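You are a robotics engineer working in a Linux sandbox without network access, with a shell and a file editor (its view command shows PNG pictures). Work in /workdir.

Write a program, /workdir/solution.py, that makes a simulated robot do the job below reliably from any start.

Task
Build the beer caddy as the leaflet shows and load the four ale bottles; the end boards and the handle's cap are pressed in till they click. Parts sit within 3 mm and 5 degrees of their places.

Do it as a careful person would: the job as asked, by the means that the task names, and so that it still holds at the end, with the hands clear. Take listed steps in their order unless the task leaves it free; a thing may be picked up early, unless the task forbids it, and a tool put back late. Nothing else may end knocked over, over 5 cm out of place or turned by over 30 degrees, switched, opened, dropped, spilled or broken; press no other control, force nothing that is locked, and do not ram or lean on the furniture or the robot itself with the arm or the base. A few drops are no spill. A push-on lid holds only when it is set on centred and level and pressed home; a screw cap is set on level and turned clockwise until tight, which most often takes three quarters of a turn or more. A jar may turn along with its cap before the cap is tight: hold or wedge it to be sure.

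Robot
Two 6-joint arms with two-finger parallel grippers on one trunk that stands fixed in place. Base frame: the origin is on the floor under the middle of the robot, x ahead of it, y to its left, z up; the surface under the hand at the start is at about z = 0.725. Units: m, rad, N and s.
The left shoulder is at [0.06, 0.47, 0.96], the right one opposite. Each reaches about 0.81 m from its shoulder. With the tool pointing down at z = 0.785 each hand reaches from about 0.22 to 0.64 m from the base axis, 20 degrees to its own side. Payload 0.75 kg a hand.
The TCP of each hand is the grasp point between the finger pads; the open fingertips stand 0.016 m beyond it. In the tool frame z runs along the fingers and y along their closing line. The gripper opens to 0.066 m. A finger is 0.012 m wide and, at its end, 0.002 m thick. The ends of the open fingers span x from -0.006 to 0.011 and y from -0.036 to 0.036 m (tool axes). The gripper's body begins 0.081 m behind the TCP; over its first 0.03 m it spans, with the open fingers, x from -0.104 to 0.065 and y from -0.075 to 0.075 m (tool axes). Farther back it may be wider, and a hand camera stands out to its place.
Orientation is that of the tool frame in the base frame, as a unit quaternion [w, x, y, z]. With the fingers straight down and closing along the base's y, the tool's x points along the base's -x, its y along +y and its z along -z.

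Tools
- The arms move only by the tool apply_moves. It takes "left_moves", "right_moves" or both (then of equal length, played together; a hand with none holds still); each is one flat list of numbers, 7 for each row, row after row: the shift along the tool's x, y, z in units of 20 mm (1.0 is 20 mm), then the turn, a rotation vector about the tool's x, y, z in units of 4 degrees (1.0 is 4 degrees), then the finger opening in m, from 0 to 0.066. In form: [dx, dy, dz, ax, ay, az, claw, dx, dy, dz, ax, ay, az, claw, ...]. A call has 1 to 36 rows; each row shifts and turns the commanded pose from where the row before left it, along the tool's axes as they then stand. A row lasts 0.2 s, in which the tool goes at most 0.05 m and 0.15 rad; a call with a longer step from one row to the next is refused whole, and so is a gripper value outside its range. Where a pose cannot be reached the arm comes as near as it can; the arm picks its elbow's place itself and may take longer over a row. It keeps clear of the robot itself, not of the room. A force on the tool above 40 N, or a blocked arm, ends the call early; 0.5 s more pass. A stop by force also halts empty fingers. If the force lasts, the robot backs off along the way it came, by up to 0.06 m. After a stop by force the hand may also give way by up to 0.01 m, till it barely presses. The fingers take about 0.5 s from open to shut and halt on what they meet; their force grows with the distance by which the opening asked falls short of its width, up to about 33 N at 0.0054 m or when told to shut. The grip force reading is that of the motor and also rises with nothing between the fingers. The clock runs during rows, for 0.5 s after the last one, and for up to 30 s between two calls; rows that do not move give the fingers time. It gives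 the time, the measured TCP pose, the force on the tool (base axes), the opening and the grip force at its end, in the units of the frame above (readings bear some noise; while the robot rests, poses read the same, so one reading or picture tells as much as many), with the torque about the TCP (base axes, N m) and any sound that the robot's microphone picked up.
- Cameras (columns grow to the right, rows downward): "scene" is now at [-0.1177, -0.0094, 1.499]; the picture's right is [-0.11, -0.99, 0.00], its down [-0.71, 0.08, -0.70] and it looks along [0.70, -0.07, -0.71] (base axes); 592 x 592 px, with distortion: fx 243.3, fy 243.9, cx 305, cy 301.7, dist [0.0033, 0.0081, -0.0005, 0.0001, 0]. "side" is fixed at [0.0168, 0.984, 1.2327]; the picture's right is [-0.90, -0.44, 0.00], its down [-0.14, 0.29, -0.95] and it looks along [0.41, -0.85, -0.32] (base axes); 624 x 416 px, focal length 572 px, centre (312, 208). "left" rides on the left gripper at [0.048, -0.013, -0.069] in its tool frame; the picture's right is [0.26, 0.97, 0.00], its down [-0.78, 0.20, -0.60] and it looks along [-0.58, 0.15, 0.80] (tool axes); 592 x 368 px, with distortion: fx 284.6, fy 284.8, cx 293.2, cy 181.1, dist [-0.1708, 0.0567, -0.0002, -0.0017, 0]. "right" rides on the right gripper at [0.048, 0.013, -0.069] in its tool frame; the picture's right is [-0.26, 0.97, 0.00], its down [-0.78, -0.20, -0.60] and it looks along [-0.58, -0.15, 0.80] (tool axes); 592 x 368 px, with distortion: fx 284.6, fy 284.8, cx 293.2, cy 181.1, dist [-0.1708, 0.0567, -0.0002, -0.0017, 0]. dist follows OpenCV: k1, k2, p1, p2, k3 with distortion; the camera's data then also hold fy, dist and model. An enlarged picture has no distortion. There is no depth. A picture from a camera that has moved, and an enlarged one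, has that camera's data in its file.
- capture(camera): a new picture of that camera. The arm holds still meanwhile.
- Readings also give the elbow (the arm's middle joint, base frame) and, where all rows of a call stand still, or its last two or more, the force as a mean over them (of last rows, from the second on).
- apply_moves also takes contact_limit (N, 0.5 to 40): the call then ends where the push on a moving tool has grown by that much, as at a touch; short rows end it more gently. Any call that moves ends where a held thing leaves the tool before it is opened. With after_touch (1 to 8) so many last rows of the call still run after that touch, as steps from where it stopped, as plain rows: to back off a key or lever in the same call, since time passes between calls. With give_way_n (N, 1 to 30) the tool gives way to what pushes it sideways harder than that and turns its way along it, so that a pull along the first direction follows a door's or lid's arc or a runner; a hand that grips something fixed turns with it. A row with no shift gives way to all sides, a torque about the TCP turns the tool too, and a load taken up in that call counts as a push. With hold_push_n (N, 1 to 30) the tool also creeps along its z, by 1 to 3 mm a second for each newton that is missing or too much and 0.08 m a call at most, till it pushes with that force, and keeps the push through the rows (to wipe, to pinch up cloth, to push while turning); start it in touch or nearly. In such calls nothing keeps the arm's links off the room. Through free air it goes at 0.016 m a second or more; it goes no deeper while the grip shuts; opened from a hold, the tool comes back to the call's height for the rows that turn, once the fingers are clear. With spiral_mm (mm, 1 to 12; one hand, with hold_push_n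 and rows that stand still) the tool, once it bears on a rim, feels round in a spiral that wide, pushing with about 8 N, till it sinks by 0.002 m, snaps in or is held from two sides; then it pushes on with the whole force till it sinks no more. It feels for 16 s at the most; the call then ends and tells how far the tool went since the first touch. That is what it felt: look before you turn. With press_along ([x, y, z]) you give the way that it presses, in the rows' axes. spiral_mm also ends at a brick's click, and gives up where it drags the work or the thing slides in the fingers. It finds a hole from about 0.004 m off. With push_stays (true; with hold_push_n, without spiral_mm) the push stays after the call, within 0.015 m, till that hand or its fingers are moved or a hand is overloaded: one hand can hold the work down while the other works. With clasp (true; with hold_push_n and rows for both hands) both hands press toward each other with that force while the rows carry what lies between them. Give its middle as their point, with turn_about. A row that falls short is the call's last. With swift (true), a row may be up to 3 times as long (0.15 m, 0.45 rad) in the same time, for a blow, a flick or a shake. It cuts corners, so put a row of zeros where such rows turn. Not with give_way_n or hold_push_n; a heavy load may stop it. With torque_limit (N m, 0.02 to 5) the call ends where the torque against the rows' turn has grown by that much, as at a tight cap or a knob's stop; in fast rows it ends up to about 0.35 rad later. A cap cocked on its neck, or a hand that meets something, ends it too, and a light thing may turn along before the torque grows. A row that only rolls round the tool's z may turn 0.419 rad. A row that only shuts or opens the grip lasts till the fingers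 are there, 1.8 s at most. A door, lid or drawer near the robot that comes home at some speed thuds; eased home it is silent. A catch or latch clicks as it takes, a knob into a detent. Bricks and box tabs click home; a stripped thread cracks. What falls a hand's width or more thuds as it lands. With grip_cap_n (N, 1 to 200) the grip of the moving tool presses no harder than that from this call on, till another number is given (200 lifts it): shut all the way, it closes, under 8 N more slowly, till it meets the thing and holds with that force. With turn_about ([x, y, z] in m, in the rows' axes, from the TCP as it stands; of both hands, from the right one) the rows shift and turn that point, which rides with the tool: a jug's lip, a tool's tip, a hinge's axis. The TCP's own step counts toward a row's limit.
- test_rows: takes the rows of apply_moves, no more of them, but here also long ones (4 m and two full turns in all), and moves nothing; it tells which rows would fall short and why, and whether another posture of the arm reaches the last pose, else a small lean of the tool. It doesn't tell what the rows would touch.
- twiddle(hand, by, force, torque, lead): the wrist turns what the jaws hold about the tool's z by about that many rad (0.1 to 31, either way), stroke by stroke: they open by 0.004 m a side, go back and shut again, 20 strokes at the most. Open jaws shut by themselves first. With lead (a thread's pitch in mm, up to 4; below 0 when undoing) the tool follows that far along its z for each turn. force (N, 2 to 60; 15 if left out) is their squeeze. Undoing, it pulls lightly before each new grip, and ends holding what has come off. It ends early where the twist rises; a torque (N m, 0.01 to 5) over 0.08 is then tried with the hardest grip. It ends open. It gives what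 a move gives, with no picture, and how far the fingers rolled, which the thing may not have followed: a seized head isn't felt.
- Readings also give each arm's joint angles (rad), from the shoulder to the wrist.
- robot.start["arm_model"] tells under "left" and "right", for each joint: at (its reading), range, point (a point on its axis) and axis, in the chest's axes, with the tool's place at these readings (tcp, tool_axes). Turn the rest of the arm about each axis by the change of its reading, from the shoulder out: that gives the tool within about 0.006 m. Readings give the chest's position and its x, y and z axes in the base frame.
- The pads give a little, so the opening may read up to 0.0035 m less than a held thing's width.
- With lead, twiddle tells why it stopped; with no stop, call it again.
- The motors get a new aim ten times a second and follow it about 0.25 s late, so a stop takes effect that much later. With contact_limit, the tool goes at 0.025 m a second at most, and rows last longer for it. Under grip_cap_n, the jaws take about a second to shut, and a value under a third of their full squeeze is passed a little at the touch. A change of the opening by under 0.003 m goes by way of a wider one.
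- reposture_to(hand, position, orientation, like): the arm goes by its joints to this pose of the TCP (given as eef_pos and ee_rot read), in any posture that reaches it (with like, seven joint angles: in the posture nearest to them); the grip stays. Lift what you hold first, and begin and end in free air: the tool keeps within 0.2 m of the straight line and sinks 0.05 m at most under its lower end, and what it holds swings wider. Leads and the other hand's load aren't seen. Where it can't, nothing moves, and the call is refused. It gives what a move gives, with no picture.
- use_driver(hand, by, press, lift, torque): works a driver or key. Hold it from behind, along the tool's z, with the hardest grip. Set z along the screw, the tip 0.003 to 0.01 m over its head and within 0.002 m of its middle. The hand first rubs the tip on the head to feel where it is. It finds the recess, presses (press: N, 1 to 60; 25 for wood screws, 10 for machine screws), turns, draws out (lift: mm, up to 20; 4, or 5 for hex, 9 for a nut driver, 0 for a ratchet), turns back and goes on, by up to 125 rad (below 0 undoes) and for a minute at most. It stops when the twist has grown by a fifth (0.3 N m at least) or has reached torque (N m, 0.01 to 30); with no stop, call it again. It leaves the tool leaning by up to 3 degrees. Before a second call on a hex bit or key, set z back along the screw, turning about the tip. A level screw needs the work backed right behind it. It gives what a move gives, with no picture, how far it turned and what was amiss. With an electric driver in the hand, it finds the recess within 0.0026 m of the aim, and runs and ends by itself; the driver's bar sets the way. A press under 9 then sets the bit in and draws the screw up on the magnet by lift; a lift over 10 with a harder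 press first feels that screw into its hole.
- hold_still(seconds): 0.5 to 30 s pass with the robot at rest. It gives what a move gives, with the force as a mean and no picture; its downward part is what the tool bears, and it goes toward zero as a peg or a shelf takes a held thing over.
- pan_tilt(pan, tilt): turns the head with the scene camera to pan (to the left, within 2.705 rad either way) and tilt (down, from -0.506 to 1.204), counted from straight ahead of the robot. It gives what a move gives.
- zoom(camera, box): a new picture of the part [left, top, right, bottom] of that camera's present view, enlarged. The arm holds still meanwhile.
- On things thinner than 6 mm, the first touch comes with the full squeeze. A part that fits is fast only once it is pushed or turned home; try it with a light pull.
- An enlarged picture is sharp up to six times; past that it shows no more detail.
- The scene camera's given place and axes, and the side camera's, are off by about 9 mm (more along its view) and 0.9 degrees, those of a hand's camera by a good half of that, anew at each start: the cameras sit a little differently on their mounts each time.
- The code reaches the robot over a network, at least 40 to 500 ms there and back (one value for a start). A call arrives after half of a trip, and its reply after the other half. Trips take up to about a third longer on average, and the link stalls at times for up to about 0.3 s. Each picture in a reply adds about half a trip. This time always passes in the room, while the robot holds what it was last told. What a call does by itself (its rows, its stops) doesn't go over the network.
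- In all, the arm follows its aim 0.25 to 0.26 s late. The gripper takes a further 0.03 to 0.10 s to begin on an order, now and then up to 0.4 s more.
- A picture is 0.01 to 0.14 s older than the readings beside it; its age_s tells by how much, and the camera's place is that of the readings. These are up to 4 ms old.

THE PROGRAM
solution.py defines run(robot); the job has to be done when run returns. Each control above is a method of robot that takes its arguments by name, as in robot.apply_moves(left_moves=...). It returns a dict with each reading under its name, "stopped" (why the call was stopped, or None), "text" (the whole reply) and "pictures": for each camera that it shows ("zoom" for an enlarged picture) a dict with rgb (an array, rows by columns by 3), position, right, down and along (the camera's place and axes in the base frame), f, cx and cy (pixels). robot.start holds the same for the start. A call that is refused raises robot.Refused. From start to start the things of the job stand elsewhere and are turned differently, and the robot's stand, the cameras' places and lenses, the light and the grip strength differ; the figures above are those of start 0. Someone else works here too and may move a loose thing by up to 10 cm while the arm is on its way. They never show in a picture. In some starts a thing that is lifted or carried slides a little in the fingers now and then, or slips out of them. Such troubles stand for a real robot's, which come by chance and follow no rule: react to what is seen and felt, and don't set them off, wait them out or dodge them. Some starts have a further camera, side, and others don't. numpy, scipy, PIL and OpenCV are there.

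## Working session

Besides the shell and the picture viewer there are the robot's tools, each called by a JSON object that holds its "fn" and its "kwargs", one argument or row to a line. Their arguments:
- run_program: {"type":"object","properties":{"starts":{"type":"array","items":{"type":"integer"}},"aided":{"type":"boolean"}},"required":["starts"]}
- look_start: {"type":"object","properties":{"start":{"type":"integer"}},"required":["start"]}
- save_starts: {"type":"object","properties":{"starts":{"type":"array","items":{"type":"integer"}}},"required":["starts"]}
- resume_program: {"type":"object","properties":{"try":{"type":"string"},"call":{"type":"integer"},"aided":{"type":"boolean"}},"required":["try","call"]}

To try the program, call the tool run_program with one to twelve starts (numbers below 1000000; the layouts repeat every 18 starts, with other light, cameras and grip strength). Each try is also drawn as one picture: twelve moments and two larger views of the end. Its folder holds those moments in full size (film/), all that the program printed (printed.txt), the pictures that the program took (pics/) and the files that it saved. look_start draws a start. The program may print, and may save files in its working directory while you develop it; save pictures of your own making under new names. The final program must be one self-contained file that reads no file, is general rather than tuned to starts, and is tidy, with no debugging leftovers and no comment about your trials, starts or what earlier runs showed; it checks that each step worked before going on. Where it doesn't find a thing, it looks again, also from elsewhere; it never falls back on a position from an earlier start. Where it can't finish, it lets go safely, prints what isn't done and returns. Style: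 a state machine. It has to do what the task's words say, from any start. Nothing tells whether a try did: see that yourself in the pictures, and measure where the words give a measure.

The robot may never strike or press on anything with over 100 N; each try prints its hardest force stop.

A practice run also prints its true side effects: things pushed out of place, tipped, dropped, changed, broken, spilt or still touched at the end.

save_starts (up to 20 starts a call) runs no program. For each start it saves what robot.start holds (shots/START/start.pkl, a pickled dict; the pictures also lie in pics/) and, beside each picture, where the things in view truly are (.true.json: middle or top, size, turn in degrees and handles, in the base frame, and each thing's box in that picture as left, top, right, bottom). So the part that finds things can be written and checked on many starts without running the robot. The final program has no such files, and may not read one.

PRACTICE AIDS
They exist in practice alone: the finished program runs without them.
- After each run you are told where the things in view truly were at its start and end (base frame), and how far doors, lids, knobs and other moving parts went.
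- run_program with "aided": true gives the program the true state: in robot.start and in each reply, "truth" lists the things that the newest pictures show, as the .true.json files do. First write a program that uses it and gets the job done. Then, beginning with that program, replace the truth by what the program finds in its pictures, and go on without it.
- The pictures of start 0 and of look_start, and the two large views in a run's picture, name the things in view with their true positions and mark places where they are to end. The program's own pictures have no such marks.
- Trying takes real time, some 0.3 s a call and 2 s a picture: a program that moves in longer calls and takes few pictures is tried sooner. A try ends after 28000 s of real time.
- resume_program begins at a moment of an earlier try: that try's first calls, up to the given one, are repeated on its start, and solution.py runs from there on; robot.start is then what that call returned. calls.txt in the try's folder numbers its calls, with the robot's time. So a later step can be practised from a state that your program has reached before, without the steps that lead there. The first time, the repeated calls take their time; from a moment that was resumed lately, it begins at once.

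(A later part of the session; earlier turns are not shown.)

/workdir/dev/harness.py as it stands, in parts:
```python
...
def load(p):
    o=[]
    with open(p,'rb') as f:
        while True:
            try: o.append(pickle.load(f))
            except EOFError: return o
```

View /tmp/m.png

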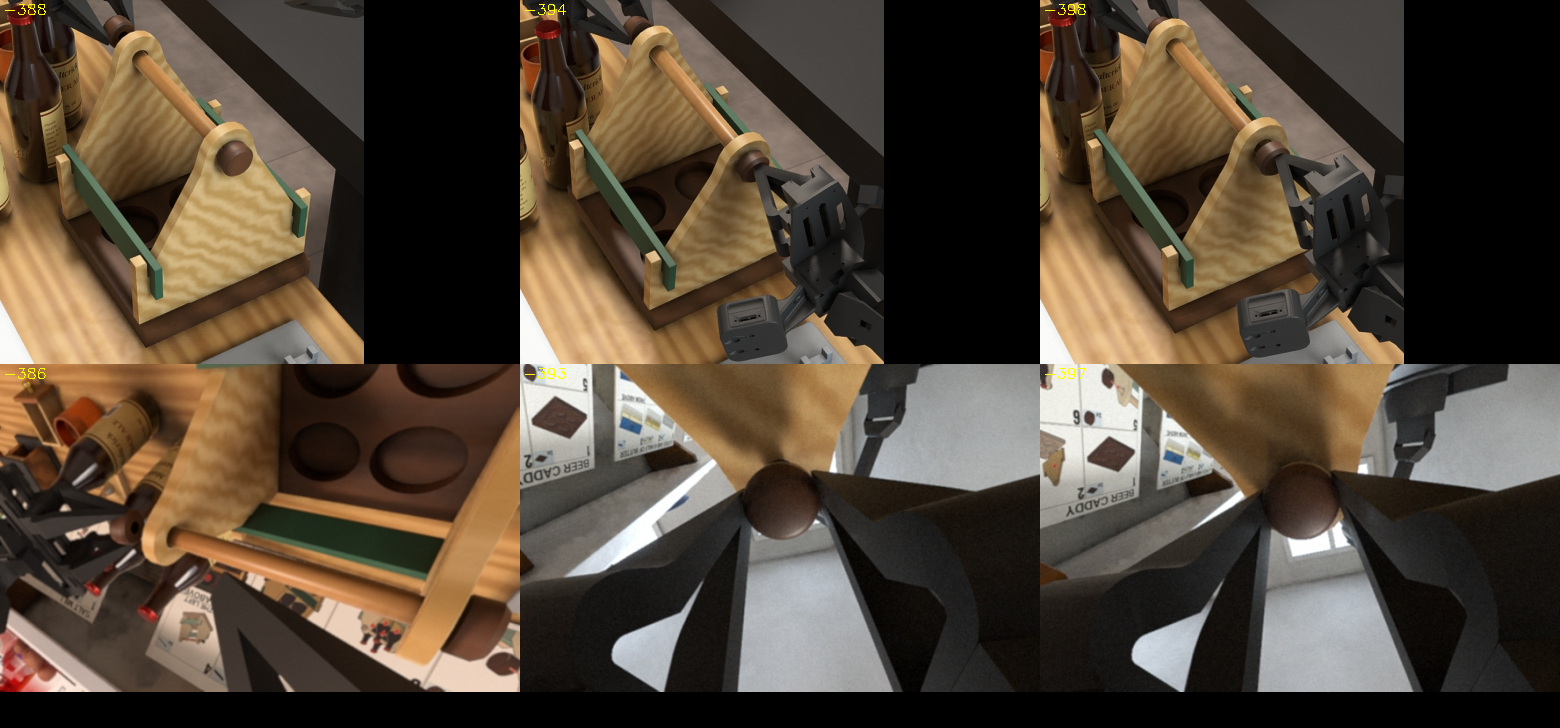

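```bash
cd /workdir/dev; cat > /tmp/a.py <<'E'
from harness import *
import glob
d='/workdir/runs/045_start99'
L={l[0]:l for l in load(d+'/log.pkl')}
for n in [375,380,381,385,391,392,395,396,399,400,401,402,403,404]:
    _,name,k,r=L[n]
    print(n,name,len(k.get('right_moves',[]))//7,r['right_eef_pos'],r['right_joint angles'],r['right_ft_force'],r['right_wrist_torque'],r['right_elbow'])
for n in (388,394,398,408):
    for t in L[n][3].get('truth') or []:
        if 'bottle' in t['name'] or 'base' in t['name'] or 'cap' in t['name']: print(n,t['name'],t['centre'],t.get('tilt'))
print(L[392][3]['text'][:1500])
print(sorted(glob.glob(d+'/state_3*')))
E
python3 /tmp/a.py 2>&1 || PYTHONPATH=. python3 /tmp/a.py; cat live.py
```

```text
Traceback (most recent call last):
  File "/tmp/a.py", line 1, in <module>
    from harness import *
ModuleNotFoundError: No module named 'harness'
"""runs the job with logging, saving of states, and optional truth"""
from off import *
import glob
def log_methods():
    def wrap(cls,name,after):
        f=getattr(cls,name)
        def g(self,*a,**k):
            r=f(self,*a,**k); after(self,*a); return r
        setattr(cls,name,g)
    def w(T,*a):
        e=rotvec((T.part.seen_from(T.host)@inv(T.seat))[:3,:3])/DEG
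        print('  watch',Rec.cur.n,'off',*(T.offsets()*1e3).round(1),'rot',e.round(1),'doubt',(T.part.doubt(T.host,shift(T.lead))*1e3).round(1)[:3],'caddy',(T.host.T[:2,3]*1e3).round(1),(rotvec(T.host.T[:3,:3])[2]/DEG).round(1))
    wrap(Transfer,'watch',w)
    wrap(Arm,'grip',lambda a,o:print('  grip',a.side,Rec.cur.n,o,'->',round(a.width*1e3,1)))
    wrap(Transfer,'hook',lambda T,*a:print('  hook',Rec.cur.n,a[2]*1e3,a[3]*1e3))
    wrap(Transfer,'wiggle',lambda T,*a:print('  wiggle',a[0]*1e3//.1/10,a[1],a[3]*1e3))
    def seated(T):
        m=shift(T.part.shape.middle()); print('  seated?',(twist_of(inv(T.seat@m)@T.part.seen_from(T.host)@m)/[MM,MM,MM,DEG,DEG,DEG]).round(1))
    wrap(Transfer,'is_seated',seated)
    _t=Scene.track
    def track(S,pic,part,members,st):
        b=part.seen_from(pic.camera)@shift(part.shape.middle()); SH.clear(); r=_t(S,pic,part,members,st)
        d=twist_of(inv(b)@part.seen_from(pic.camera)@shift(part.shape.middle()))
        print('      see',Rec.cur.n,pic.camera.name,part.name,'ok' if r else 'NO',' '.join(SH),'moved %.1f mm %.1f deg'%(norm(d[:3])*1e3,norm(d[3:])/DEG)); return r
    Scene.track=track; _r=Fit.run
    def run(F):
        s=_r(F); SH.append('%.2f/%d/z%.0f'%(s or 0,len(F.outline),norm(F.moved))); return s
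    Fit.run=run
SH=[]; VERBOSE[0]=False; log_methods()
def near_truth(J,part):
    c=[T for k,T in truth_objs(list(J.scene.robot.truth)+[dict(name='parts rack',centre=[9,9,9],yaw=0)]) if k==part.name]
    return c and min(c,key=lambda T:norm(T[:3,3]-part.world()[:3,3]))
_g=Search.guesses
def _guesses(Q,c,m):
    for T,s in _g(Q,c,m): Q.G.append((T[:2,3]*1e3).round().astype(int).tolist()+[int(s*100)]); yield T,s
_s=Search.spot
def _spot(Q,p):
    c=Q.views[-1]; Q.G=[]; SH.clear(); shs=[]; _l=Scene.look
    def look(*a): shs.extend(SH); return _l(*a)
    Scene.look=look; r=_s(Q,p); Scene.look=_l
    print('   spot',Rec.cur.n,c.picture.camera.name,p.name,r and (p.T[:2,3]*1e3).round(),*[str(g).replace(' ','')+s[:4] for g,s in zip(Q.G[:3],shs or SH)]); return r
Search.guesses=_guesses; Search.spot=_spot
def go(robot,cls=Job,resume=None,stop=None,prep=None,limit=3300,most=5):
    t0=time.time()
    if resume:
        Rec(robot,resume[1]); J=pickle.load(open(glob.glob('/workdir/runs/%s*/state_%d.pkl'%resume)[0],'rb'))
        for p in J.scene.parts: p.shape=SHAPES[p.name]
        for a in J.scene.arms: a.grips=getattr(a,'grips',None) or J.transfer and GRIPS[J.transfer.part.name]
    else: J=cls(Rec(robot))
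    if prep: prep(J)
    R=Rec.cur; out=R.out
    try:
        while J.state is not State.DONE:
            T=J.transfer; extra=''
            if J.state in (State.GRASP,State.HAND_OVER): extra=' > '.join('%s%s z%s'%(h.arm.side[0],(h.grip[:3,3]*1e3).round().astype(int),(h.at@h.grip)[:3,2].round(1))+str(h.posture().round(1)) for h in T.holds)
            print(J.state.name,'call',R.n,'t',round(R.t),'cpu',round(time.process_time()),T and (T.title or 'aside '+T.part.name),extra)
            pickle.dump(J,open('state_%d.pkl'%R.n,'wb'))
            if stop and stop(J) or os.path.exists('/workdir/STOP') or time.process_time()>500 or time.time()-t0>limit or J.setbacks>=most: break
            J.step()
    except Exception:
        import traceback; traceback.print_exc(file=sys.stdout); traceback.print_exc(limit=-1,file=out)
    print('END',J.state.name,'call',R.n,'t',round(R.t),'cpu',round(time.process_time()),'finished',len(J.finished)); print(J.state.name,len(J.finished),file=out)Traceback (most recent call last):
  File "/tmp/a.py", line 1, in <module>
    from harness import *
  File "/workdir/dev/harness.py", line 3, in <module>
    import caddy
  File "/workdir/dev/caddy.py", line 15, in <module>
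    import cv2
ModuleNotFoundError: No module named 'cv2'
```

```bash
cd /workdir; cat src/i_plan.py
```

```text
# ---------------------------------------------------------------- grips and plans

LIFTS = dict(base=0.028, board=0.06, slat=0.045, handle=0.04, cap=0.03, bottle=0.03)


def for_at_most(seconds, items):
    """The items, for as long as the time to think about them lasts."""
    deadline = time.process_time() + seconds
    return itertools.takewhile(lambda _: time.process_time() < deadline, items)


@dataclasses.dataclass
class Grips:
    """Tool poses on a part, what each costs, the part's width there, and how far to open and stand back."""
    poses: np.ndarray
    costs: np.ndarray
    width: float
    opening: float
    back: float
    makeshift: bool = False

    def only(self, chosen):
        return dataclasses.replace(self, poses=self.poses[chosen], costs=self.costs[chosen])

    def swept(self, grip):
        """Balls round the open hand on its way to a grip."""
        hand = hand_balls(self.opening)
        return np.vstack([moved(hand, grip @ shift(-back * Z)) for back in (0, self.back / 2, self.back)])


def pinches(name, width, opening, closings, down, spots, tilts, cost, reach=0, back=40, makeshift=False):
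    """Grips at each spot, with the tool tilted about the closing line, either way round."""
    poses, costs = [], []
    for closing, spot, tilt, flip in itertools.product(closings, spots, tilts, (1, -1)):
        along = rot(tilt * DEG * closing) @ down
        axes = np.array([np.cross(flip * closing, along), flip * closing, along])
        poses.append(pose(axes.T, np.array(spot) * MM) @ shift((-2.7 * MM, 0, -reach * MM)))
        costs.append(cost(*spot, abs(tilt)))
    grips = Grips(np.array(poses), np.array(costs), width * MM, opening * MM, back * MM, makeshift)
    if name is None:
        return grips
    return grips.only(Obstacles(SHAPES[name].hulls).gaps(np.array([*map(grips.swept, poses)])).min(1) > 1.5 * MM)


GRIPS = dict(
    base=pinches(None, 46, 62, unit([(41, 35, 0), (-41, 35, 0)]), -Z, [(0, 0, 14)], range(-30, 31, 10),
                 lambda x, y, z, tilt: tilt / 60, reach=16),
    board=pinches("board", 12, 28, [Y], -Z, [(0, 0, 160)] + [(side * x, 0, z) for side in (1, -1)
                                                            for x, z in ((12, 155), (25, 140), (42, 112))],
                  range(-90, 91, 15), lambda x, y, z, tilt: abs(x) / 40 + tilt / 300, back=70),
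    slat=pinches("slat", 8, 26, [X], -Z, [(0, y, 31) for y in range(-60, 61, 15)], range(-70, 71, 10),
                 lambda x, y, z, tilt: abs(y) / 60 + tilt / 300, reach=3),
    handle=pinches("handle", 30, 48, [X], Z, [(0, 0, -6)], range(20, 101, 10),
                   lambda x, y, z, tilt: abs(tilt - 60) / 200, reach=4),
    cap=pinches("cap", 30, 48, [X], -Z, [(0, 0, 11)], range(0, 51, 10),
                lambda x, y, z, tilt: tilt / 200, reach=9),
    bottle=pinches("bottle", 26, 46, [X], -Z, [(0, 0, 160), (0, 0, 184), (0, 0, 199)], range(20, 81, 10),
                   lambda x, y, z, tilt: abs(tilt - 55) / 100 + abs(z - 184) / 50, reach=5, back=50))
GRIPS_WHEN_FLAT = dict(
    board=pinches("board", 46.6, 60, [X], Y, [(0, 0, 186)], range(-30, 31, 15),
                  lambda x, y, z, tilt: tilt / 30, reach=11, makeshift=True),
    slat=pinches("slat", 40, 49, [Z], X, [(0, y, 20) for y in range(-60, 61, 15)], range(-45, 46, 15),
                 lambda x, y, z, tilt: abs(y) / 60 + tilt / 100, reach=13, makeshift=True),
    bottle=pinches("bottle", 28, 48, [X], -Z, [(0, 0, 199)], range(60, 121, 15),
                   lambda x, y, z, tilt: abs(tilt - 90) / 100, reach=3))
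POKES = pinches(None, 0, 5, [X], Z, [(0, 0, -13.2)], range(0, 41, 10), lambda x, y, z, tilt: tilt / 40, reach=16.5)


@dataclasses.dataclass
class Berth:
    """Where a part is to go or lies: equally good poses on a host, and the hand's way in, as shifts from them."""
    host: Part
    seats: np.ndarray
    entry: list

    def axes(self):
        return self.host.world() if self.host else np.eye(4)

    def world(self, seat, offset=ZERO):
        return self.axes() @ shift(offset) @ seat

    def gate(self, seat):
        return self.world(seat, self.entry[0])


@dataclasses.dataclass
class Hold:
    """An arm's grip on a part that stands at a pose."""
    arm: Arm
    kind: Grips
    grip: np.ndarray
    at: np.ndarray

    def posture(self, offset=ZERO):
        return self.arm.posture(shift(offset) @ self.at @ self.grip)


@dataclasses.dataclass
class Plan:
    """One hold, or two with a handover between them, and the seat that the last one gets to."""
    cost: float
    holds: list
    seat: np.ndarray


class Planner:
    """Finds the holds that take one part from where it is to a berth."""

    HANDOVER_COST = 1.5

    def __init__(self, scene, part, berth, lift=ZERO, ignore=(), agreed=()):
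        self.scene, self.part, self.berth, self.grips = scene, part, berth, GRIPS[part.name]
        self.lift, self.agreed = lift, agreed
        self.holder, self.obstacles = scene.holder(part), scene.obstacles(ignore=[*scene.family(part), *ignore])

    def strain(self, arm, berth, grips):
        """How awkward each grip is at each seat and on the way in; infinite where it can't be done."""
        hand = hand_balls(grips.opening)
        tools = [berth.world(berth.seats, offset)[:, None] @ grips.poses for offset in berth.entry]
        weights = [[WEIGHTS[self.part.name]]] * len(tools) + [[0], [0]]
        tools += [tools[-1] @ shift(-back * Z) for back in (grips.back / 2, grips.back)]
        postures = arm.posture(np.reshape(tools, (len(tools), -1, 4, 4)))
        slack = arm.linkage.slack(postures, np.array(weights)).min(0)
        least_slack, least_gap = (0, -5 * MM) if arm is self.holder else (0.03, -3 * MM * grips.makeshift)
        gaps = np.where((slack > least_slack) & (np.ptp(postures, axis=0).max(1) < 1.5), 1.0, -1.0)
        for some in postures:
            alive = gaps > least_gap
            gaps[alive] = np.minimum(gaps[alive], arm.clearance(some[alive], self.obstacles, hand))
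        costs = (8 * np.maximum(0.55 - slack, 0) ** 2 + 15 * np.maximum(0.2 - slack, 0)
                 + 0.15 * np.abs(postures[0, :, 3]) + 2 * np.maximum(1 - gaps / 0.02, 0) ** 2)
        return np.where(gaps > least_gap, costs, np.inf).reshape(len(berth.seats), -1)

    def easiest(self, arms, grips):
        """The easiest hold on the part at the berth."""
        costs = np.array([self.strain(arm, self.berth, grips) for arm in arms]) + grips.costs
        if np.isinf(costs.min()):
            raise Setback(f"no hand can get at the {self.part.name}")
        arm, seat, grip = np.unravel_index(costs.argmin(), costs.shape)
        return Hold(arms[arm], grips, grips.poses[grip], self.berth.seats[seat])

    def takings(self, arm, grips):
        """The poses of the part, the grips that the arm can take on it and the cost of each pair."""
        if self.holder:
            poses, grips = self.part.world()[None], dataclasses.replace(grips.only([0]), poses=inv(self.part.T)[None])
            costs = np.full((1, 1), 0 if arm is self.holder else np.inf)
        else:
            poses = self.part.world() @ SYMMETRIES[self.part.name]
            costs = 0.7 * self.strain(arm, Berth(None, poses, [self.lift, ZERO]), grips) + grips.costs
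        usable = np.isfinite(costs).any(0)
        return poses, grips.only(usable), costs[:, usable]

    def passable(self, hold, goal, offset=ZERO):
        hand = np.vstack([hand_balls(hold.kind.width), moved(self.part.shape.balls, inv(hold.grip))])
        ends = hold.posture(offset), hold.arm.posture(goal @ hold.grip)
        return Route(hold.arm, ends, self.obstacles, hand, self.part).find()

    def transit(self, arm, starts, goals, grips):
        """What it costs to carry the part from each start to each goal with each grip."""
        change = arm.posture(starts[:, None] @ grips.poses)[:, None] - arm.posture(goals[:, None] @ grips.poses)
        return 0.1 * np.linalg.norm(change, axis=3) + 5 * np.maximum(np.abs(change[..., 3] + change[..., 5]) - 3, 0)

    def direct(self, arm, poses, grips, taking):
        """The plans in which the arm does it all; with a makeshift grip they are the last resort."""
        seats = self.berth.seats
        costs = (taking[:, None] + self.transit(arm, poses, self.berth.gate(seats), grips)
                 + 1.5 * self.strain(arm, self.berth, grips) + 10 * grips.makeshift)
        for grip, cost in zip(grips.poses, np.moveaxis(costs, 2, 0)):
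            start, seat = np.unravel_index(cost.argmin(), cost.shape)
            yield Plan(cost.min(), [Hold(arm, grips, grip, poses[start])], seats[seat])

    def meetings(self):
        """Poses of the part in free air between the arms, with the one agreed on in an earlier plan."""
        random, shape = self.scene.belief.random, self.part.shape
        upright, roll = self.berth.world(self.berth.seats[0])[:3, :3], 1.3 * Y * (self.part.name == "slat")
        axes = [rot(random.uniform(0, 2 * np.pi) * Z) @ upright @ rot(random.uniform(-1, 1) * roll) for _ in range(300)]
        poses = poses_of(axes, random.uniform((0.22, -0.06, 0.9), (0.38, 0.06, 1.06), (300, 3))) @ shift(-shape.middle())
        room = self.obstacles.gaps(np.array([moved(shape.balls, T) for T in poses])).min(1)
        roomiest = poses[np.argsort(-np.minimum(room, 0.04), kind="stable")[:100]]
        return Berth(None, np.array([*self.agreed, *roomiest]), [ZERO])

    def relayed(self, giver, poses, grips, taking):
        """The best plans in which the giver hands the part to the other arm."""
        taker, meeting, seats, plans = self.scene.other(giver), self.meetings(), self.berth.seats, []
        putting = 1.5 * self.strain(taker, self.berth, self.grips) + 2 * self.grips.costs
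        usable = np.isfinite(putting).any(0)
        if not usable.any():
            return plans
        seconds = self.grips.only(usable)
        giving = (taking[:, None] + self.transit(giver, poses, meeting.seats, grips)
                  + 0.5 * self.strain(giver, meeting, grips))
        getting = (putting[:, None, usable] + self.transit(taker, self.berth.gate(seats), meeting.seats, seconds)
                   + 0.5 * self.strain(taker, meeting, seconds))
        passing = giving.min(0)[:, :, None] + getting.min(0)[:, None]
        costs = passing.min(0) + self.HANDOVER_COST
        for depth, least in ((0, 0.025), (-0.04, 0.06), (-0.1, 0.09)):
            costs[cdist(grips.poses @ [0, 0, depth, 1], seconds.poses @ [0, 0, depth, 1]) < least] = np.inf
        for first, second in zip(*np.unravel_index(np.argsort(costs, None)[:400], costs.shape)):
            if np.isinf(costs[first, second]) or len(plans) == 20:
                break
            gap = ball_gap(grips.swept(grips.poses[first]), seconds.swept(seconds.poses[second]))
            if gap > 0.006:
                place = passing[:, first, second].argmin()
                holds = [Hold(giver, grips, grips.poses[first], poses[giving[:, place, first].argmin()]),
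                         Hold(taker, seconds, seconds.poses[second], meeting.seats[place])]
                plans.append(Plan(costs[first, second] + 100 * max(0.016 - gap, 0), holds,
                                  seats[getting[:, place, second].argmin()]))
        return plans

    def workable(self, plans):
        """The cheapest of the plans that has a free way."""
        for plan in for_at_most(12, sorted(plans, key=lambda plan: plan.cost)[:4]):
            goals = [hold.at for hold in plan.holds[1:]] + [self.berth.gate(plan.seat)]
            offsets = ZERO if self.holder else self.lift, ZERO
            if np.isfinite(plan.cost) and all(map(self.passable, plan.holds, goals, offsets)):
                return plan
        return None

    def best(self, grips):
        takings = [(arm, *self.takings(arm, grips)) for arm in self.scene.arms]
        takings = [taking for taking in takings if taking[-1].size]
        directs = [plan for taking in takings for plan in self.direct(*taking)]
        easy = self.workable([plan for plan in directs if plan.cost < 2 * self.HANDOVER_COST])
        if easy:
            return easy
        relays = [plan for taking in takings for plan in self.relayed(*taking)]
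        groups = sorted((directs, relays), key=lambda plans: min((plan.cost for plan in plans), default=0))
        return self.workable(groups[0]) or self.workable(groups[1])
```

```bash
cd /workdir/dev; cp /tmp/a.py a_.py; python3 a_.py
```

```text
375 apply_moves 33 [0.3636, -0.0922, 0.9354] [0.546, 0.361, 0.0, 2.054, 1.758, 1.0, -2.478] [0.1, 0.4, 0.2] [-0.04, 0.05, -0.01] [0.1981, -0.386, 1.2201]
380 apply_moves 22 [0.3621, -0.0741, 0.9318] [0.621, 0.326, 0.0, 1.974, 1.55, 0.819, -2.218] [-1.2, -1.2, 0.3] [0.04, 0.02, 0.03] [0.1841, -0.381, 1.225]
381 apply_moves 17 [0.3639, -0.0751, 0.9333] [0.618, 0.326, 0.0, 1.974, 1.559, 0.822, -2.222] [-0.6, -0.2, -0.7] [0.06, 0.04, 0.04] [0.1841, -0.3822, 1.225]
385 apply_moves 22 [0.3642, -0.0755, 0.9332] [0.565, 0.412, 0.0, 1.923, 1.583, 1.021, -2.318] [0.6, 0.1, -0.1] [0.0, -0.03, 0.0] [0.2072, -0.3759, 1.2111]
391 apply_moves 17 [0.363, -0.0655, 0.932] [0.583, 0.438, 0.0, 1.911, 1.637, 1.031, -2.363] [-2.0, -3.3, 0.3] [0.02, -0.05, -0.01] [0.2111, -0.3699, 1.206]
392 apply_moves 34 [0.3727, -0.0653, 0.9567] [0.555, 0.473, 0.0, 1.923, 1.829, 1.183, -2.566] [-1.1, -5.9, 0.3] [0.15, 0.07, 0.11] [0.2209, -0.37, 1.1999]
395 apply_moves 36 [0.3666, -0.0608, 0.9416] [0.588, 0.443, 0.0, 1.948, 1.796, 1.061, -2.492] [-0.7, -1.8, -1.6] [-0.03, 0.04, -0.02] [0.2121, -0.3691, 1.205]
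396 apply_moves 5 [0.3671, -0.0605, 0.9421] [0.588, 0.443, 0.0, 1.948, 1.801, 1.061, -2.503] [-1.5, -2.4, -1.2] [-0.07, 0.06, -0.01] [0.2121, -0.3691, 1.205]
399 apply_moves 12 [0.3747, -0.0562, 0.9413] [0.592, 0.457, 0.0, 1.922, 1.81, 1.044, -2.491] [0.9, -8.6, -0.4] [-0.07, 0.07, 0.08] [0.214, -0.3658, 1.2029]
400 apply_moves 10 [0.3735, -0.0562, 0.9411] [0.592, 0.457, 0.0, 1.922, 1.805, 1.045, -2.484] [-0.8, -12.9, 0.4] [-0.04, 0.06, -0.03] [0.214, -0.3658, 1.2029]
401 apply_moves 10 [0.3731, -0.0555, 0.9412] [0.595, 0.457, 0.0, 1.923, 1.808, 1.044, -2.489] [1.0, -16.0, -0.4] [0.05, 0.02, 0.05] [0.214, -0.3658, 1.2029]
402 apply_moves 17 [0.3717, -0.0549, 0.9412] [0.597, 0.457, 0.0, 1.922, 1.803, 1.047, -2.482] [2.1, 0.0, -1.1] [0.18, 0.06, -0.06] [0.214, -0.3658, 1.2029]
403 apply_moves 5 [0.3723, -0.0557, 0.941] [0.595, 0.457, 0.0, 1.922, 1.801, 1.047, -2.484] [0.0, -0.5, 1.7] [0.04, 0.03, 0.0] [0.214, -0.3658, 1.2029]
404 apply_moves 11 [0.3672, -0.0919, 0.9397] [0.52, 0.407, 0.0, 2.007, 1.733, 1.103, -2.48] [0.6, -0.2, 0.2] [-0.02, -0.02, 0.02] [0.2109, -0.3839, 1.2122]
388 caddy base [0.359, 0.054, 0.736] 0
388 ale bottle [0.435, -0.139, 0.828] 0
388 ale bottle [0.383, -0.216, 0.828] 0
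388 ale bottle [0.522, -0.099, 0.828] 0
388 ale bottle [0.539, -0.215, 0.828] 0
388 handle end cap [0.361, -0.069, 0.924] 86
394 caddy base [0.363, 0.028, 0.75] 8
394 ale bottle [0.435, -0.139, 0.828] 0
394 ale bottle [0.383, -0.216, 0.828] 0
394 ale bottle [0.522, -0.099, 0.828] 0
394 ale bottle [0.539, -0.215, 0.828] 0
394 handle end cap [0.368, -0.057, 0.948] 97
398 caddy base [0.361, 0.033, 0.742] 4
398 ale bottle [0.435, -0.139, 0.828] 0
398 ale bottle [0.379, -0.214, 0.829] 2
398 ale bottle [0.522, -0.099, 0.828] 0
398 ale bottle [0.539, -0.215, 0.828] 0
398 handle end cap [0.363, -0.053, 0.933] 91
408 caddy base [0.364, 0.041, 0.736] 0
408 ale bottle [0.435, -0.139, 0.828] 0
408 ale bottle [0.383, -0.214, 0.828] 0
408 ale bottle [0.522, -0.099, 0.828] 0
408 ale bottle [0.539, -0.215, 0.828] 0
408 handle end cap [0.368, -0.056, 0.918] 90
time_s: 909.4
left_eef_pos: [0.3646, 0.1767, 0.9208]
left_ee_rot: [0.082, 0.103, -0.699, 0.703]
left_ft_force: [-1.2, 4.0, -1.0]
left_wrist_torque: [0.01, 0.0, -0.06]
left_gripper_width: 0.0034
left_grasp_force: 0.0
left_joint angles: [0.304, 0.492, 0.0, 2.243, 1.88, 1.443, -0.923]
left_elbow: [0.245, 0.412, 1.196]
right_eef_pos: [0.3727, -0.0653, 0.9567]
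right_ee_rot: [-0.479, 0.591, -0.457, -0.461]
right_ft_force: [-1.1, -5.9, 0.3]
right_wrist_torque: [0.15, 0.07, 0.11]
right_gripper_width: 0.0279
right_grasp_force: 19.9
right_joint angles: [0.555, 0.473, 0.0, 1.923, 1.829, 1.183, -2.566]
right_elbow: [0.2209, -0.37, 1.1999]
left joints allow a turn about the tool's z of: [2.094, -3.84]
right joints allow a turn about the tool's z of: [5.585, -0.349]
the right wrist leant on something, up to 35 N
chest position: [-0.0002, 0.0002, 0.96]
chest axes: [[1.0, 0.0, 0.0004], [0.0, 1.0, -0.0002], [-0.0004, 0.0002, 1.0]]
hardest press of base, trunk or arm so far: 35 N
['/workdir/runs/045_start99/state_325.pkl', '/workdir/runs/045_start99/state_332.pkl', '/workdir/runs/045_start99/state_334.pkl', '/workdir/runs/045_start99/state_339.pkl', '/workdir/runs/045_start99/state_343.pkl', '/workdir/runs/045_start99/state_353.pkl', '/workdir/runs/045_start99/state_354.pkl', '/workdir/runs/045_start99/state_358.pkl', '/workdir/runs/045_start99/state_360.pkl', '/workdir/runs/045_start99/state_362.pkl', '/workdir/runs/045_start99/state_366.pkl', '/workdir/runs/045_start99/state_374.pkl', '/workdir/runs/045_start99/state_375.pkl']
```

```bash
cd /workdir; cat src/k_job.py
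```

```text
# ---------------------------------------------------------------- the job

LEAFLET = [
    ("the right end board", "board", BoardFitting, shift((0, -0.082, 0.009))),
    ("the left end board", "board", BoardFitting, shift((0, 0.082, 0.009))),
    ("the back slat", "slat", SlatFitting, shift((0.0787, 0, 0.063))),
    ("the front slat", "slat", SlatFitting, shift((-0.0787, 0, 0.063))),
    ("the handle", "handle", HandleFitting, HANDLE_SEAT),
    ("the handle's cap", "cap", CapFitting, HANDLE_SEAT @ CAP_ON_HANDLE),
    ("the back left bottle", "bottle", BottleFitting, shift((0.041, 0.035, 0.008))),
    ("the back right bottle", "bottle", BottleFitting, shift((0.041, -0.035, 0.008))),
    ("the front left bottle", "bottle", BottleFitting, shift((-0.041, 0.035, 0.008))),
    ("the front right bottle", "bottle", BottleFitting, shift((-0.041, -0.035, 0.008))),
]

RACK_PLACES = [("slat", shift((-0.04, 0, 0.008))), ("slat", shift((0.005, 0, 0.008))),
               ("board", pose(rot(np.pi / 2 * Z), (0.052, 0, 0.008))), ("board", pose(rot(np.pi / 2 * Z), (0.102, 0, 0.008))),
               ("handle", pose(rot(np.pi / 2 * X), (-0.095, 0.085, 0.026)))]

State = enum.Enum("State", "FIND_BASE CALIBRATE FIND_PARTS CHOOSE LOCATE PLAN HOIST GRASP HAND_OVER CARRY FIT RELEASE "
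                           "CHECK INSPECT RECOVER GIVE_UP DONE")


class Job:
    """The state machine. Each state is a method of the same name that returns the next state."""

    MOST_SETBACKS = 8

    def __init__(self, robot):
        self.scene, self.state = Scene(robot), State.FIND_BASE
        self.base, self.rack, self.brink, *_ = self.scene.lost = [
            self.scene.add(name) for name in ("base", "rack", "brink", *["bottle"] * 4, "cap")]
        for name, place in RACK_PLACES:
            self.scene.add(name, self.rack, place)
        self.station = self.transfer = self.checker = None
        self.finished, self.out_of_sight, self.setbacks = {}, [], 0

    def step(self):
        try:
            self.state = getattr(self, self.state.name.lower())()
        except (Setback, self.scene.robot.Refused) as trouble:
            print(f"{self.state.name}: {trouble}")
            self.setbacks += 1
            self.state = State.RECOVER if self.setbacks < self.MOST_SETBACKS else State.GIVE_UP

    def loose(self, *names):
        """The parts of these kinds that are still to be built in, the nearest first."""
        built_in = [transfer.part for transfer in self.finished.values()]
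        return sorted((part for part in self.scene.parts if part.name in names and part not in built_in),
                      key=lambda part: part.middle()[0] - 0.3 * part.middle()[1])

    def find(self, part):
        """Makes sure of where a part is, and searches for it if it isn't where it was."""
        scene = self.scene
        if part not in scene.lost:
            if scene.confirm(part):
                return
            if part.parent:
                self.find(part.parent)
                if scene.confirm(part):
                    return
        transfer, hints = self.transfer, [part.world()]
        handled = transfer and transfer.part is part and transfer.begun
        if handled:
            hints += [transfer.berth.world(transfer.seat), transfer.origin]
        way = np.linspace(*(apply(T, part.shape.middle()) for T in (hints[0], hints[-1])), 5)
        if part.name in TIPPING and (handled or part.name not in RESTS):
            Salvage(scene, [part], way, hints).run([])
        else:
            Search(scene, [part], way, hints).run([scene.free_arm(part.middle()).camera, *scene.fixed])

    def search(self, name):
        """Finds the parts of a kind that haven't been seen yet."""
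        missing = [part for part in self.scene.named(name) if part in self.scene.lost]
        if missing:
            Search(self.scene, missing).run(self.scene.fixed)

    def roll_call(self):
        """Looks again for each loose part that has gone from the fixed cameras' sight."""
        scene, unseen = self.scene, self.loose("bottle", "cap")
        before = scene.belief.save()
        for camera in scene.fixed:
            if unseen:
                unseen = list(itertools.compress(unseen, ~scene.look(camera, *unseen)))
        scene.belief.restore(before)
        for part in unseen:
            if part not in self.out_of_sight:
                self.find(part)
        self.out_of_sight = unseen

    def find_base(self):
        scene = self.scene
        for arm in scene.arms:
            picture = scene.snap(arm.camera, apply(arm.tool.world(), arm.fingers.shape.edges[:, :3]), 0.012)
            scene.belief.fit(picture, [arm.fingers], list, 0.5)
        Search(scene, [self.base]).run([] if self.setbacks else scene.fixed)
        return State.CALIBRATE

    def calibrate(self):
        """Each arm learns its errors from views of the base."""
        scene = self.scene
        for arm in scene.arms:
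            scene.other(arm).retire()
            tried, good = [], 0
            while arm.slop and good < 4:
                good += scene.view(arm, self.base, distances=(0.28, 0.46), heights=(50, 88), unlike=tried[-3:]).all()
                tried.append(arm.q)
                if len(tried) > good + 3:
                    raise Setback("the base isn't seen where it was")
            arm.slop = 0
        return State.FIND_PARTS

    def find_parts(self):
        """Finds the rest of the kit and the bench's front edge, and picks the station where both hands can build."""
        scene = self.scene
        for camera in scene.fixed:
            scene.look(camera, self.base)
        self.search("rack")
        if self.brink in scene.lost:
            Search(scene, [self.brink], self.base.middle() - 0.18 * X).run([scene.right.camera])
        front, rack_y = scene.room[:2, 3] = self.brink.world()[0, 3], self.rack.middle()[1]
        self.search("bottle")
        self.search("cap")
        self.station = shift((max(front + 0.098, 0.34), np.clip(0, rack_y - 0.25, rack_y - 0.218), BENCH_Z))
        return State.CHOOSE

    def choose(self):
        """Takes up the next thing to do: making room, moving the base within reach, or a step of the leaflet."""
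        scene = self.scene
        if self.setbacks >= self.MOST_SETBACKS:
            return State.GIVE_UP
        if "the base" not in self.finished:
            for part in self.loose("bottle") + self.loose("cap"):
                if self.station_gap(part.name, part.middle()) < -0.005:
                    if not self.put_aside(part):
                        raise Setback(f"there is no place to put the {part.name} aside")
                    return State.LOCATE
            self.transfer = Transfer(scene, "the base", self.base, None, self.station)
            return State.LOCATE
        self.base.relabel(self.station)
        for title, name, kind, seat in LEAFLET:
            if title not in self.finished:
                options = [kind(scene, title, part, self.base, seat) for part in self.loose(name)]
                self.transfer = next((option for option in options if option.plan() and len(option.holds) == 1), options[0])
                return State.LOCATE
        return State.INSPECT

    def station_gap(self, name, spots):
        """How far a part that stands at these spots keeps out of the room needed for building."""
        half = (0.15, 0.165) if name == "bottle" else (0.135, 0.15)
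        return (np.abs(spots - self.station[:3, 3])[..., :2] - half).max(-1)

    def free_spots(self, part):
        """Spots on the bench, to the right of the station, where the part could wait; the best first."""
        room, radius = self.scene.room, part.shape.corners[:, 0].max()
        spots = apply(room, list(itertools.product(np.arange(0.015 + radius, 0.295, 0.01), np.arange(-0.56, -0.1, 0.01), [0])))
        gaps = np.min([np.abs(apply(inv(self.base.world()), spots)[:, :2]).max(1) - 0.1 - radius,
                       spots[:, 1] - room[1, 3] + 0.59 - radius,
                       self.station_gap(part.name, spots) + 0.015,
                       *(np.linalg.norm((spots - other.middle())[:, :2], axis=1) - 0.03 - radius
                         for other in self.loose("bottle", "cap") if other is not part)], 0)
        ways = np.linalg.norm((spots - part.middle())[:, :2], axis=1)
        costs = ways - 6 * np.minimum(gaps, 0.05) + spots[:, 0] * (1 if part.name == "cap" else -1)
        costs[(gaps < 0.015) | (ways < 0.04) | (spots[:, 1] > self.station[1, 3] - 0.09)] = np.inf
        while np.isfinite(costs.min()):
            spot = spots[costs.argmin()]
            costs[np.linalg.norm(spots - spot, axis=1) < 0.035] = np.inf
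            yield shift(spot)

    def put_aside(self, part, helps=lambda: True):
        """Takes up moving the part to a free spot where that helps; tells whether there is one."""
        was, options = part.T, []
        for rank, spot in for_at_most(40, zip(range(14), self.free_spots(part))):
            part.T = spot
            useful = helps()
            part.T = was
            transfer = Transfer(self.scene, None, part, None, spot)
            if useful and transfer.plan():
                options.append((transfer.cost + 0.7 * rank, transfer))
                if transfer.cost < 4 or len(options) == 4:
                    break
        if options:
            self.transfer = min(options, key=lambda option: option[0])[1]
        return bool(options)

    def locate(self):
        self.roll_call()
        self.find(self.transfer.part)
        return State.PLAN

    def plan(self):
        transfer = self.transfer
        if transfer.lies_flat() and WEIGHTS[transfer.part.name] > 1:
            return State.HOIST
        if transfer.plan():
            if not transfer.arm:
                return State.GRASP
            return State.CARRY if len(transfer.holds) == 1 else State.HAND_OVER
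        if transfer.arm and transfer.title and self.setbacks >= 3:
            self.transfer = transfer.way_back()
            return State.PLAN
        bottles = [part for part in self.loose("bottle") if part is not transfer.part]
        if bottles and not transfer.arm and transfer.plan(ignore=bottles):
            orders = (order for count in range(len(bottles)) for order in itertools.permutations(bottles, count + 1))
            for first, *others in for_at_most(50, orders):
                if transfer.plan([first, *others]) and self.put_aside(first, lambda: transfer.plan(others)):
                    return State.LOCATE
        raise Setback(f"there is no way to move the {transfer.part.name}")

    def hoist(self):
        self.transfer.hoist()
        return State.PLAN

    def grasp(self):
        self.transfer.grasp()
        return State.PLAN

    def hand_over(self):
        self.transfer.hand_over()
        return State.PLAN

    def carry(self):
        self.transfer.carry()
        return State.FIT

    def fit(self):
        self.transfer.fit()
        return State.RELEASE

    def release(self):
        self.checker = self.transfer.release()
        return State.CHECK

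    def check(self):
        transfer = self.transfer
        if not transfer.check(self.checker):
            raise Setback(f"the {transfer.part.name} doesn't sit in its place")
        if transfer.title:
            self.finished[transfer.title], self.setbacks = transfer, 0
        return State.CHOOSE

    def inspect(self):
        """Takes a last look at the whole caddy and brings the hands clear."""
        self.transfer = None
        self.find(self.base)
        for arm in self.scene.arms:
            arm.retire()
        print("The caddy is built and loaded.")
        return State.DONE

    def recover(self):
        """Frees the hands, finds out where things are now and takes the step up again."""
        scene, transfer = self.scene, self.transfer
        if self.station is None:
            return State.FIND_BASE
        if transfer is None:
            return State.CHOOSE
        transfer.stand_clear()
        if transfer.arm:
            if transfer.has_clicked():
                return State.RELEASE
            transfer.withdraw()
            transfer.reassess()
        else:
            self.find(transfer.part)
        if transfer.host:
            self.find(transfer.host)
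        if not transfer.arm and transfer.is_seated():
            transfer.part.attach(transfer.host)
            self.checker = scene.free_arm(transfer.part.middle())
            return State.CHECK
        in_the_way = self.station_gap(transfer.part.name, transfer.part.middle()) < 0
        return State.PLAN if transfer.arm or transfer.host and (in_the_way or self.setbacks < 2) else State.CHOOSE

    def give_up(self):
        """Puts a part that is still held back where it came from, and tells what is left to do."""
        transfer = self.transfer
        if transfer and transfer.arm and self.setbacks < self.MOST_SETBACKS + 3:
            if transfer.has_clicked():
                return State.RELEASE
            transfer.withdraw()
            self.transfer = transfer.way_back()
            return State.PLAN
        print("Not done:", ", ".join(title for title, *_ in LEAFLET if title not in self.finished))
        return State.DONE


def run(robot):
    job = Job(robot)
    while job.state is not State.DONE:
        job.step()
```

```bash
cd /workdir; cat src/g_scene.py
```

```text
# ---------------------------------------------------------------- the scene

class Scene:
    """The arms, the parts and the room, and the calls to the robot that keep them up to date."""

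    def __init__(self, robot):
        self.robot, self.belief = robot, Belief()
        self.left, self.right = self.arms = Arm(self, "left"), Arm(self, "right")
        self.fixed = [Camera(self.belief, name, picture, None, lens_pose(picture), spread_of((7, 7, 12), 0.8))
                      for name, picture in robot.start["pictures"].items() if name in ("scene", "side")]
        self.parts, self.lost, self.room, self.clicks = [], [], shift((0.185, 0.2, BENCH_Z)), 0

    def other(self, arm):
        return self.right if arm is self.left else self.left

    def free_arm(self, point):
        """The arm on the point's side, unless it holds something."""
        arm = self.left if point[1] > 0 else self.right
        return self.other(arm) if arm.held else arm

    def holder(self, part):
        return next((arm for arm in self.arms if arm.held is part), None)

    def add(self, name, parent=None, T=np.eye(4), spread=spread_of(1.2, 0.7)):
        self.parts.append(Part(self.belief, name, SHAPES[name], parent, T, spread))
        return self.parts[-1]

    def named(self, name):
        return [part for part in self.parts if part.name == name]

    def family(self, part):
        """The part with all that is mounted on it."""
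        return [part] + [member for child in self.parts if child.parent is part for member in self.family(child)]

    def known(self):
        return [part for part in self.parts if not any(part in self.family(lost) for lost in self.lost)]

    def play(self, rows):
        """Plays each arm's rows together."""
        count = max(map(len, rows.values()))
        rows = {arm: own + [[0] * 6 + [arm.claw]] * (count - len(own)) for arm, own in rows.items()}
        for first in range(0, count, 36):
            reply = self.robot.apply_moves(
                **{arm.side + "_moves": np.ravel(own[first:first + 36]).tolist() for arm, own in rows.items()})
            self.clicks += str(reply.get("heard")).count("snap")
            for arm in self.arms:
                arm.note(reply)
            shortfalls = np.array(re.findall(r"short by ([\d.]+) m and ([\d.]+) rad", reply["text"]) + [(0, 0)], float)
            if reply["stopped"] or (shortfalls > (0.008, 0.05)).any():
                for arm in rows:
                    arm.restart(arm.reading)
                raise Setback(reply["stopped"] or "out of reach")

    def obstacles(self, arm=None, ignore=()):
        """The room and the parts; for one arm, the other one too. What is lost may stand anywhere."""
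        hulls = placed(ROOM.hulls, self.room) + TRUNK.hulls
        for part in self.known():
            if part not in ignore and not (arm and arm.held is part):
                hulls += part.hulls()
        if any(part not in ignore for part in self.lost):
            hulls += placed(ANYWHERE.hulls, self.room)
        if arm is None:
            return Obstacles(hulls)
        other = self.other(arm)
        return Obstacles(hulls, other.balls(np.array([other.q, *other.bound_for]), hand_balls(other.width)))

    def screens(self, camera):
        """All that may hide something from the camera, apart from the hand that bears it."""
        things = self.known() + [arm for arm in self.arms if arm.camera is not camera]
        return placed(SHELF.hulls, self.room) + [hull for thing in things for hull in thing.hulls()]

    def snap(self, camera, points, border):
        """A picture from the camera, enlarged to these points."""
        data = self.robot.zoom(camera=camera.name, box=camera.box(points, border))["pictures"]["zoom"]
        for arm in self.arms:
            if arm.camera is camera:
                arm.read(lens_pose(data) @ inv(arm.mount))
        return Picture(data, camera)

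    def blinds(self, camera):
        """The hulls that hide things from the camera, in its frame."""
        fingers = [hull for arm in self.arms if arm.camera is camera for hull in arm.fingers.hulls()]
        return placed(self.screens(camera) + fingers, inv(camera.world()))

    def fit(self, picture, parts, least):
        return self.belief.fit(picture, parts, lambda: self.blinds(picture.camera), least)

    def unsettle(self, part, mm, degrees):
        """Allows for a part's having moved: in the fingers, or on what it stands on."""
        if self.holder(part):
            part.loosen(spread_of((mm, mm / 3, mm), (degrees / 2, degrees, degrees / 2)), inv(part.T))
            if part.name == "bottle":
                part.pin_upright(2 * DEG, shift(inv(part.T)[2, 3] * Z))
        elif part.parent is None and part.name in RESTS:
            part.loosen(spread_of((mm, mm, 0), (0, 0, degrees)), inv(part.world()) @ shift(part.middle()))
        else:
            part.loosen(spread_of(mm, degrees), shift(part.shape.middle()))

    def track(self, picture, part, members, steady):
        """Fits a part with its members, allowing for more and more motion; tells whether that worked."""
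        good, start, results = GOOD_FIT[part.name], self.belief.save(), []
        for mm, degrees in ((0.15, 0.1), (1, 1)) if steady else ((0.15, 0.1), (2, 2), (6, 7)):
            self.unsettle(part, mm, degrees)
            share = self.fit(picture, members, 0) or 0
            results.append((share - 0.015 * mm, self.belief.save()))
            self.belief.restore(start)
            if share > good + 0.2:
                break
        share, state = max(results, key=lambda result: result[0])
        self.belief.restore(state if share >= good else start)
        return share >= good

    def look(self, camera, *parts, steady=False):
        """Takes a picture of the parts and tells for each whether it was there; steady ones have just been seen."""
        families = [[part] + [member for member in self.family(part) if member not in parts] for part in parts]
        points = np.vstack([member.corners() for members in families for member in members])
        doubt = max(norm(part.doubt(camera)[:3]) for part in parts)
        picture = self.snap(camera, points, 0.008 + 2 * doubt)
        return np.array([self.track(picture, members[0], members, steady) for members in families])

    def view(self, arm, *parts, **wishes):
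        """Takes the arm's camera to where it sees the parts well and looks at them."""
        arm.travel(self.vantage(arm, parts, **wishes))
        return self.look(arm.camera, *parts)

    def confirm(self, part):
        """Tells whether a free hand's camera, from a new place, sees the part about where it is thought to be."""
        arm = self.free_arm(part.middle())
        self.other(arm).retire()
        self.unsettle(part, 1, 0.5)
        return any(self.view(arm, part, unlike=[arm.q]).all() for _ in range(2))

    def outlooks(self, arm, focus, distances, heights, unlike):
        """Some free postures, unlike certain others, in which the arm's camera looks at focus."""
        random = self.belief.random
        bearing, roll = random.uniform(-np.pi, np.pi, (2, 4000))
        height = random.uniform(*heights, 4000) * DEG
        axes = Rotation.from_euler("ZYZ", np.c_[bearing, np.pi / 2 + height, roll]).as_matrix()
        poses = poses_of(axes, focus - random.uniform(*distances, (4000, 1)) * axes[:, :, 2])
        postures = arm.posture(poses @ turn(-0.2 * X) @ inv(arm.camera.T))
        postures = postures[(arm.linkage.slack(postures) > 0.12) & (np.abs(postures[:, 3]) < 2)]
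        for q in unlike:
            apart = np.linalg.norm((arm.pose_at(postures) - arm.pose_at(q)) @ arm.camera.T[:, 3], axis=1)
            postures = postures[(np.abs(postures - q).max(1) > 0.7) & (apart > 0.09)]
        postures = postures[np.argsort(np.abs(postures - arm.q).max(1) + random.uniform(0, 2, len(postures)))][:400]
        return postures[arm.clearance(postures, self.obstacles(arm), arm.hand()) > 0.035][:30]

    def vantage(self, arm, parts, focus=None, distances=(0.17, 0.36), heights=(20, 75), unlike=()):
        """The tool pose from which a part, or one against another, is measured best."""
        focus = parts[-1].middle() if focus is None else focus
        postures = self.outlooks(arm, focus, distances, heights, unlike)
        if len(postures) < 4:
            postures = np.vstack([postures, self.outlooks(arm, focus, (distances[0], 0.55), (heights[0], 88), unlike)])
        if not len(postures):
            raise Setback(f"the {arm.side} arm has no place to look from")
        screens, fingers = self.screens(arm.camera), placed(arm.fingers.shape.hulls, inv(arm.camera.T))
        costs = []
        for q in postures:
            back = inv(arm.pose_at(q) @ arm.camera.T)
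            error = expected_error(arm.camera, back, parts, focus, placed(screens, back) + fingers)
            costs.append(np.log(error) + 0.15 * np.abs(q - arm.q).max())
        return arm.pose_at(postures[np.argmin(costs)])

    def witnesses(self, parts, focus):
        """The better one of the fixed cameras, if it can measure one part against another."""
        errors = [expected_error(camera, inv(camera.world()), parts, focus, self.blinds(camera)) for camera in self.fixed]
        return [self.fixed[np.argmin(errors)]] if min(errors) < 10 * MM else []


def expected_error(camera, back, parts, focus, blinds):
    """How well a picture would tell where a part is at focus, or one against another."""
    wanted = np.hstack([sign * adjoint(shift(-focus) @ part.world()) * part.measurable
                        for sign, part in zip((1, -1), parts)])
    wanted[3:] *= 0.08
    outline = Outline(camera.lens, [part.shape for part in parts], [back @ part.world() for part in parts], blinds)
    normal = np.diag(np.tile(spread_of(5, 2), len(parts)) ** -2)
    if len(outline):
        normal += outline.information(outline.apart, outline.apart)[0]
    return np.sqrt(np.trace(wanted @ np.linalg.solve(normal, wanted.T)))


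GOOD_FIT = dict(brink=0.6, base=0.65, board=0.65, slat=0.62, rack=0.6, handle=0.6, cap=0.55, bottle=0.5)
```

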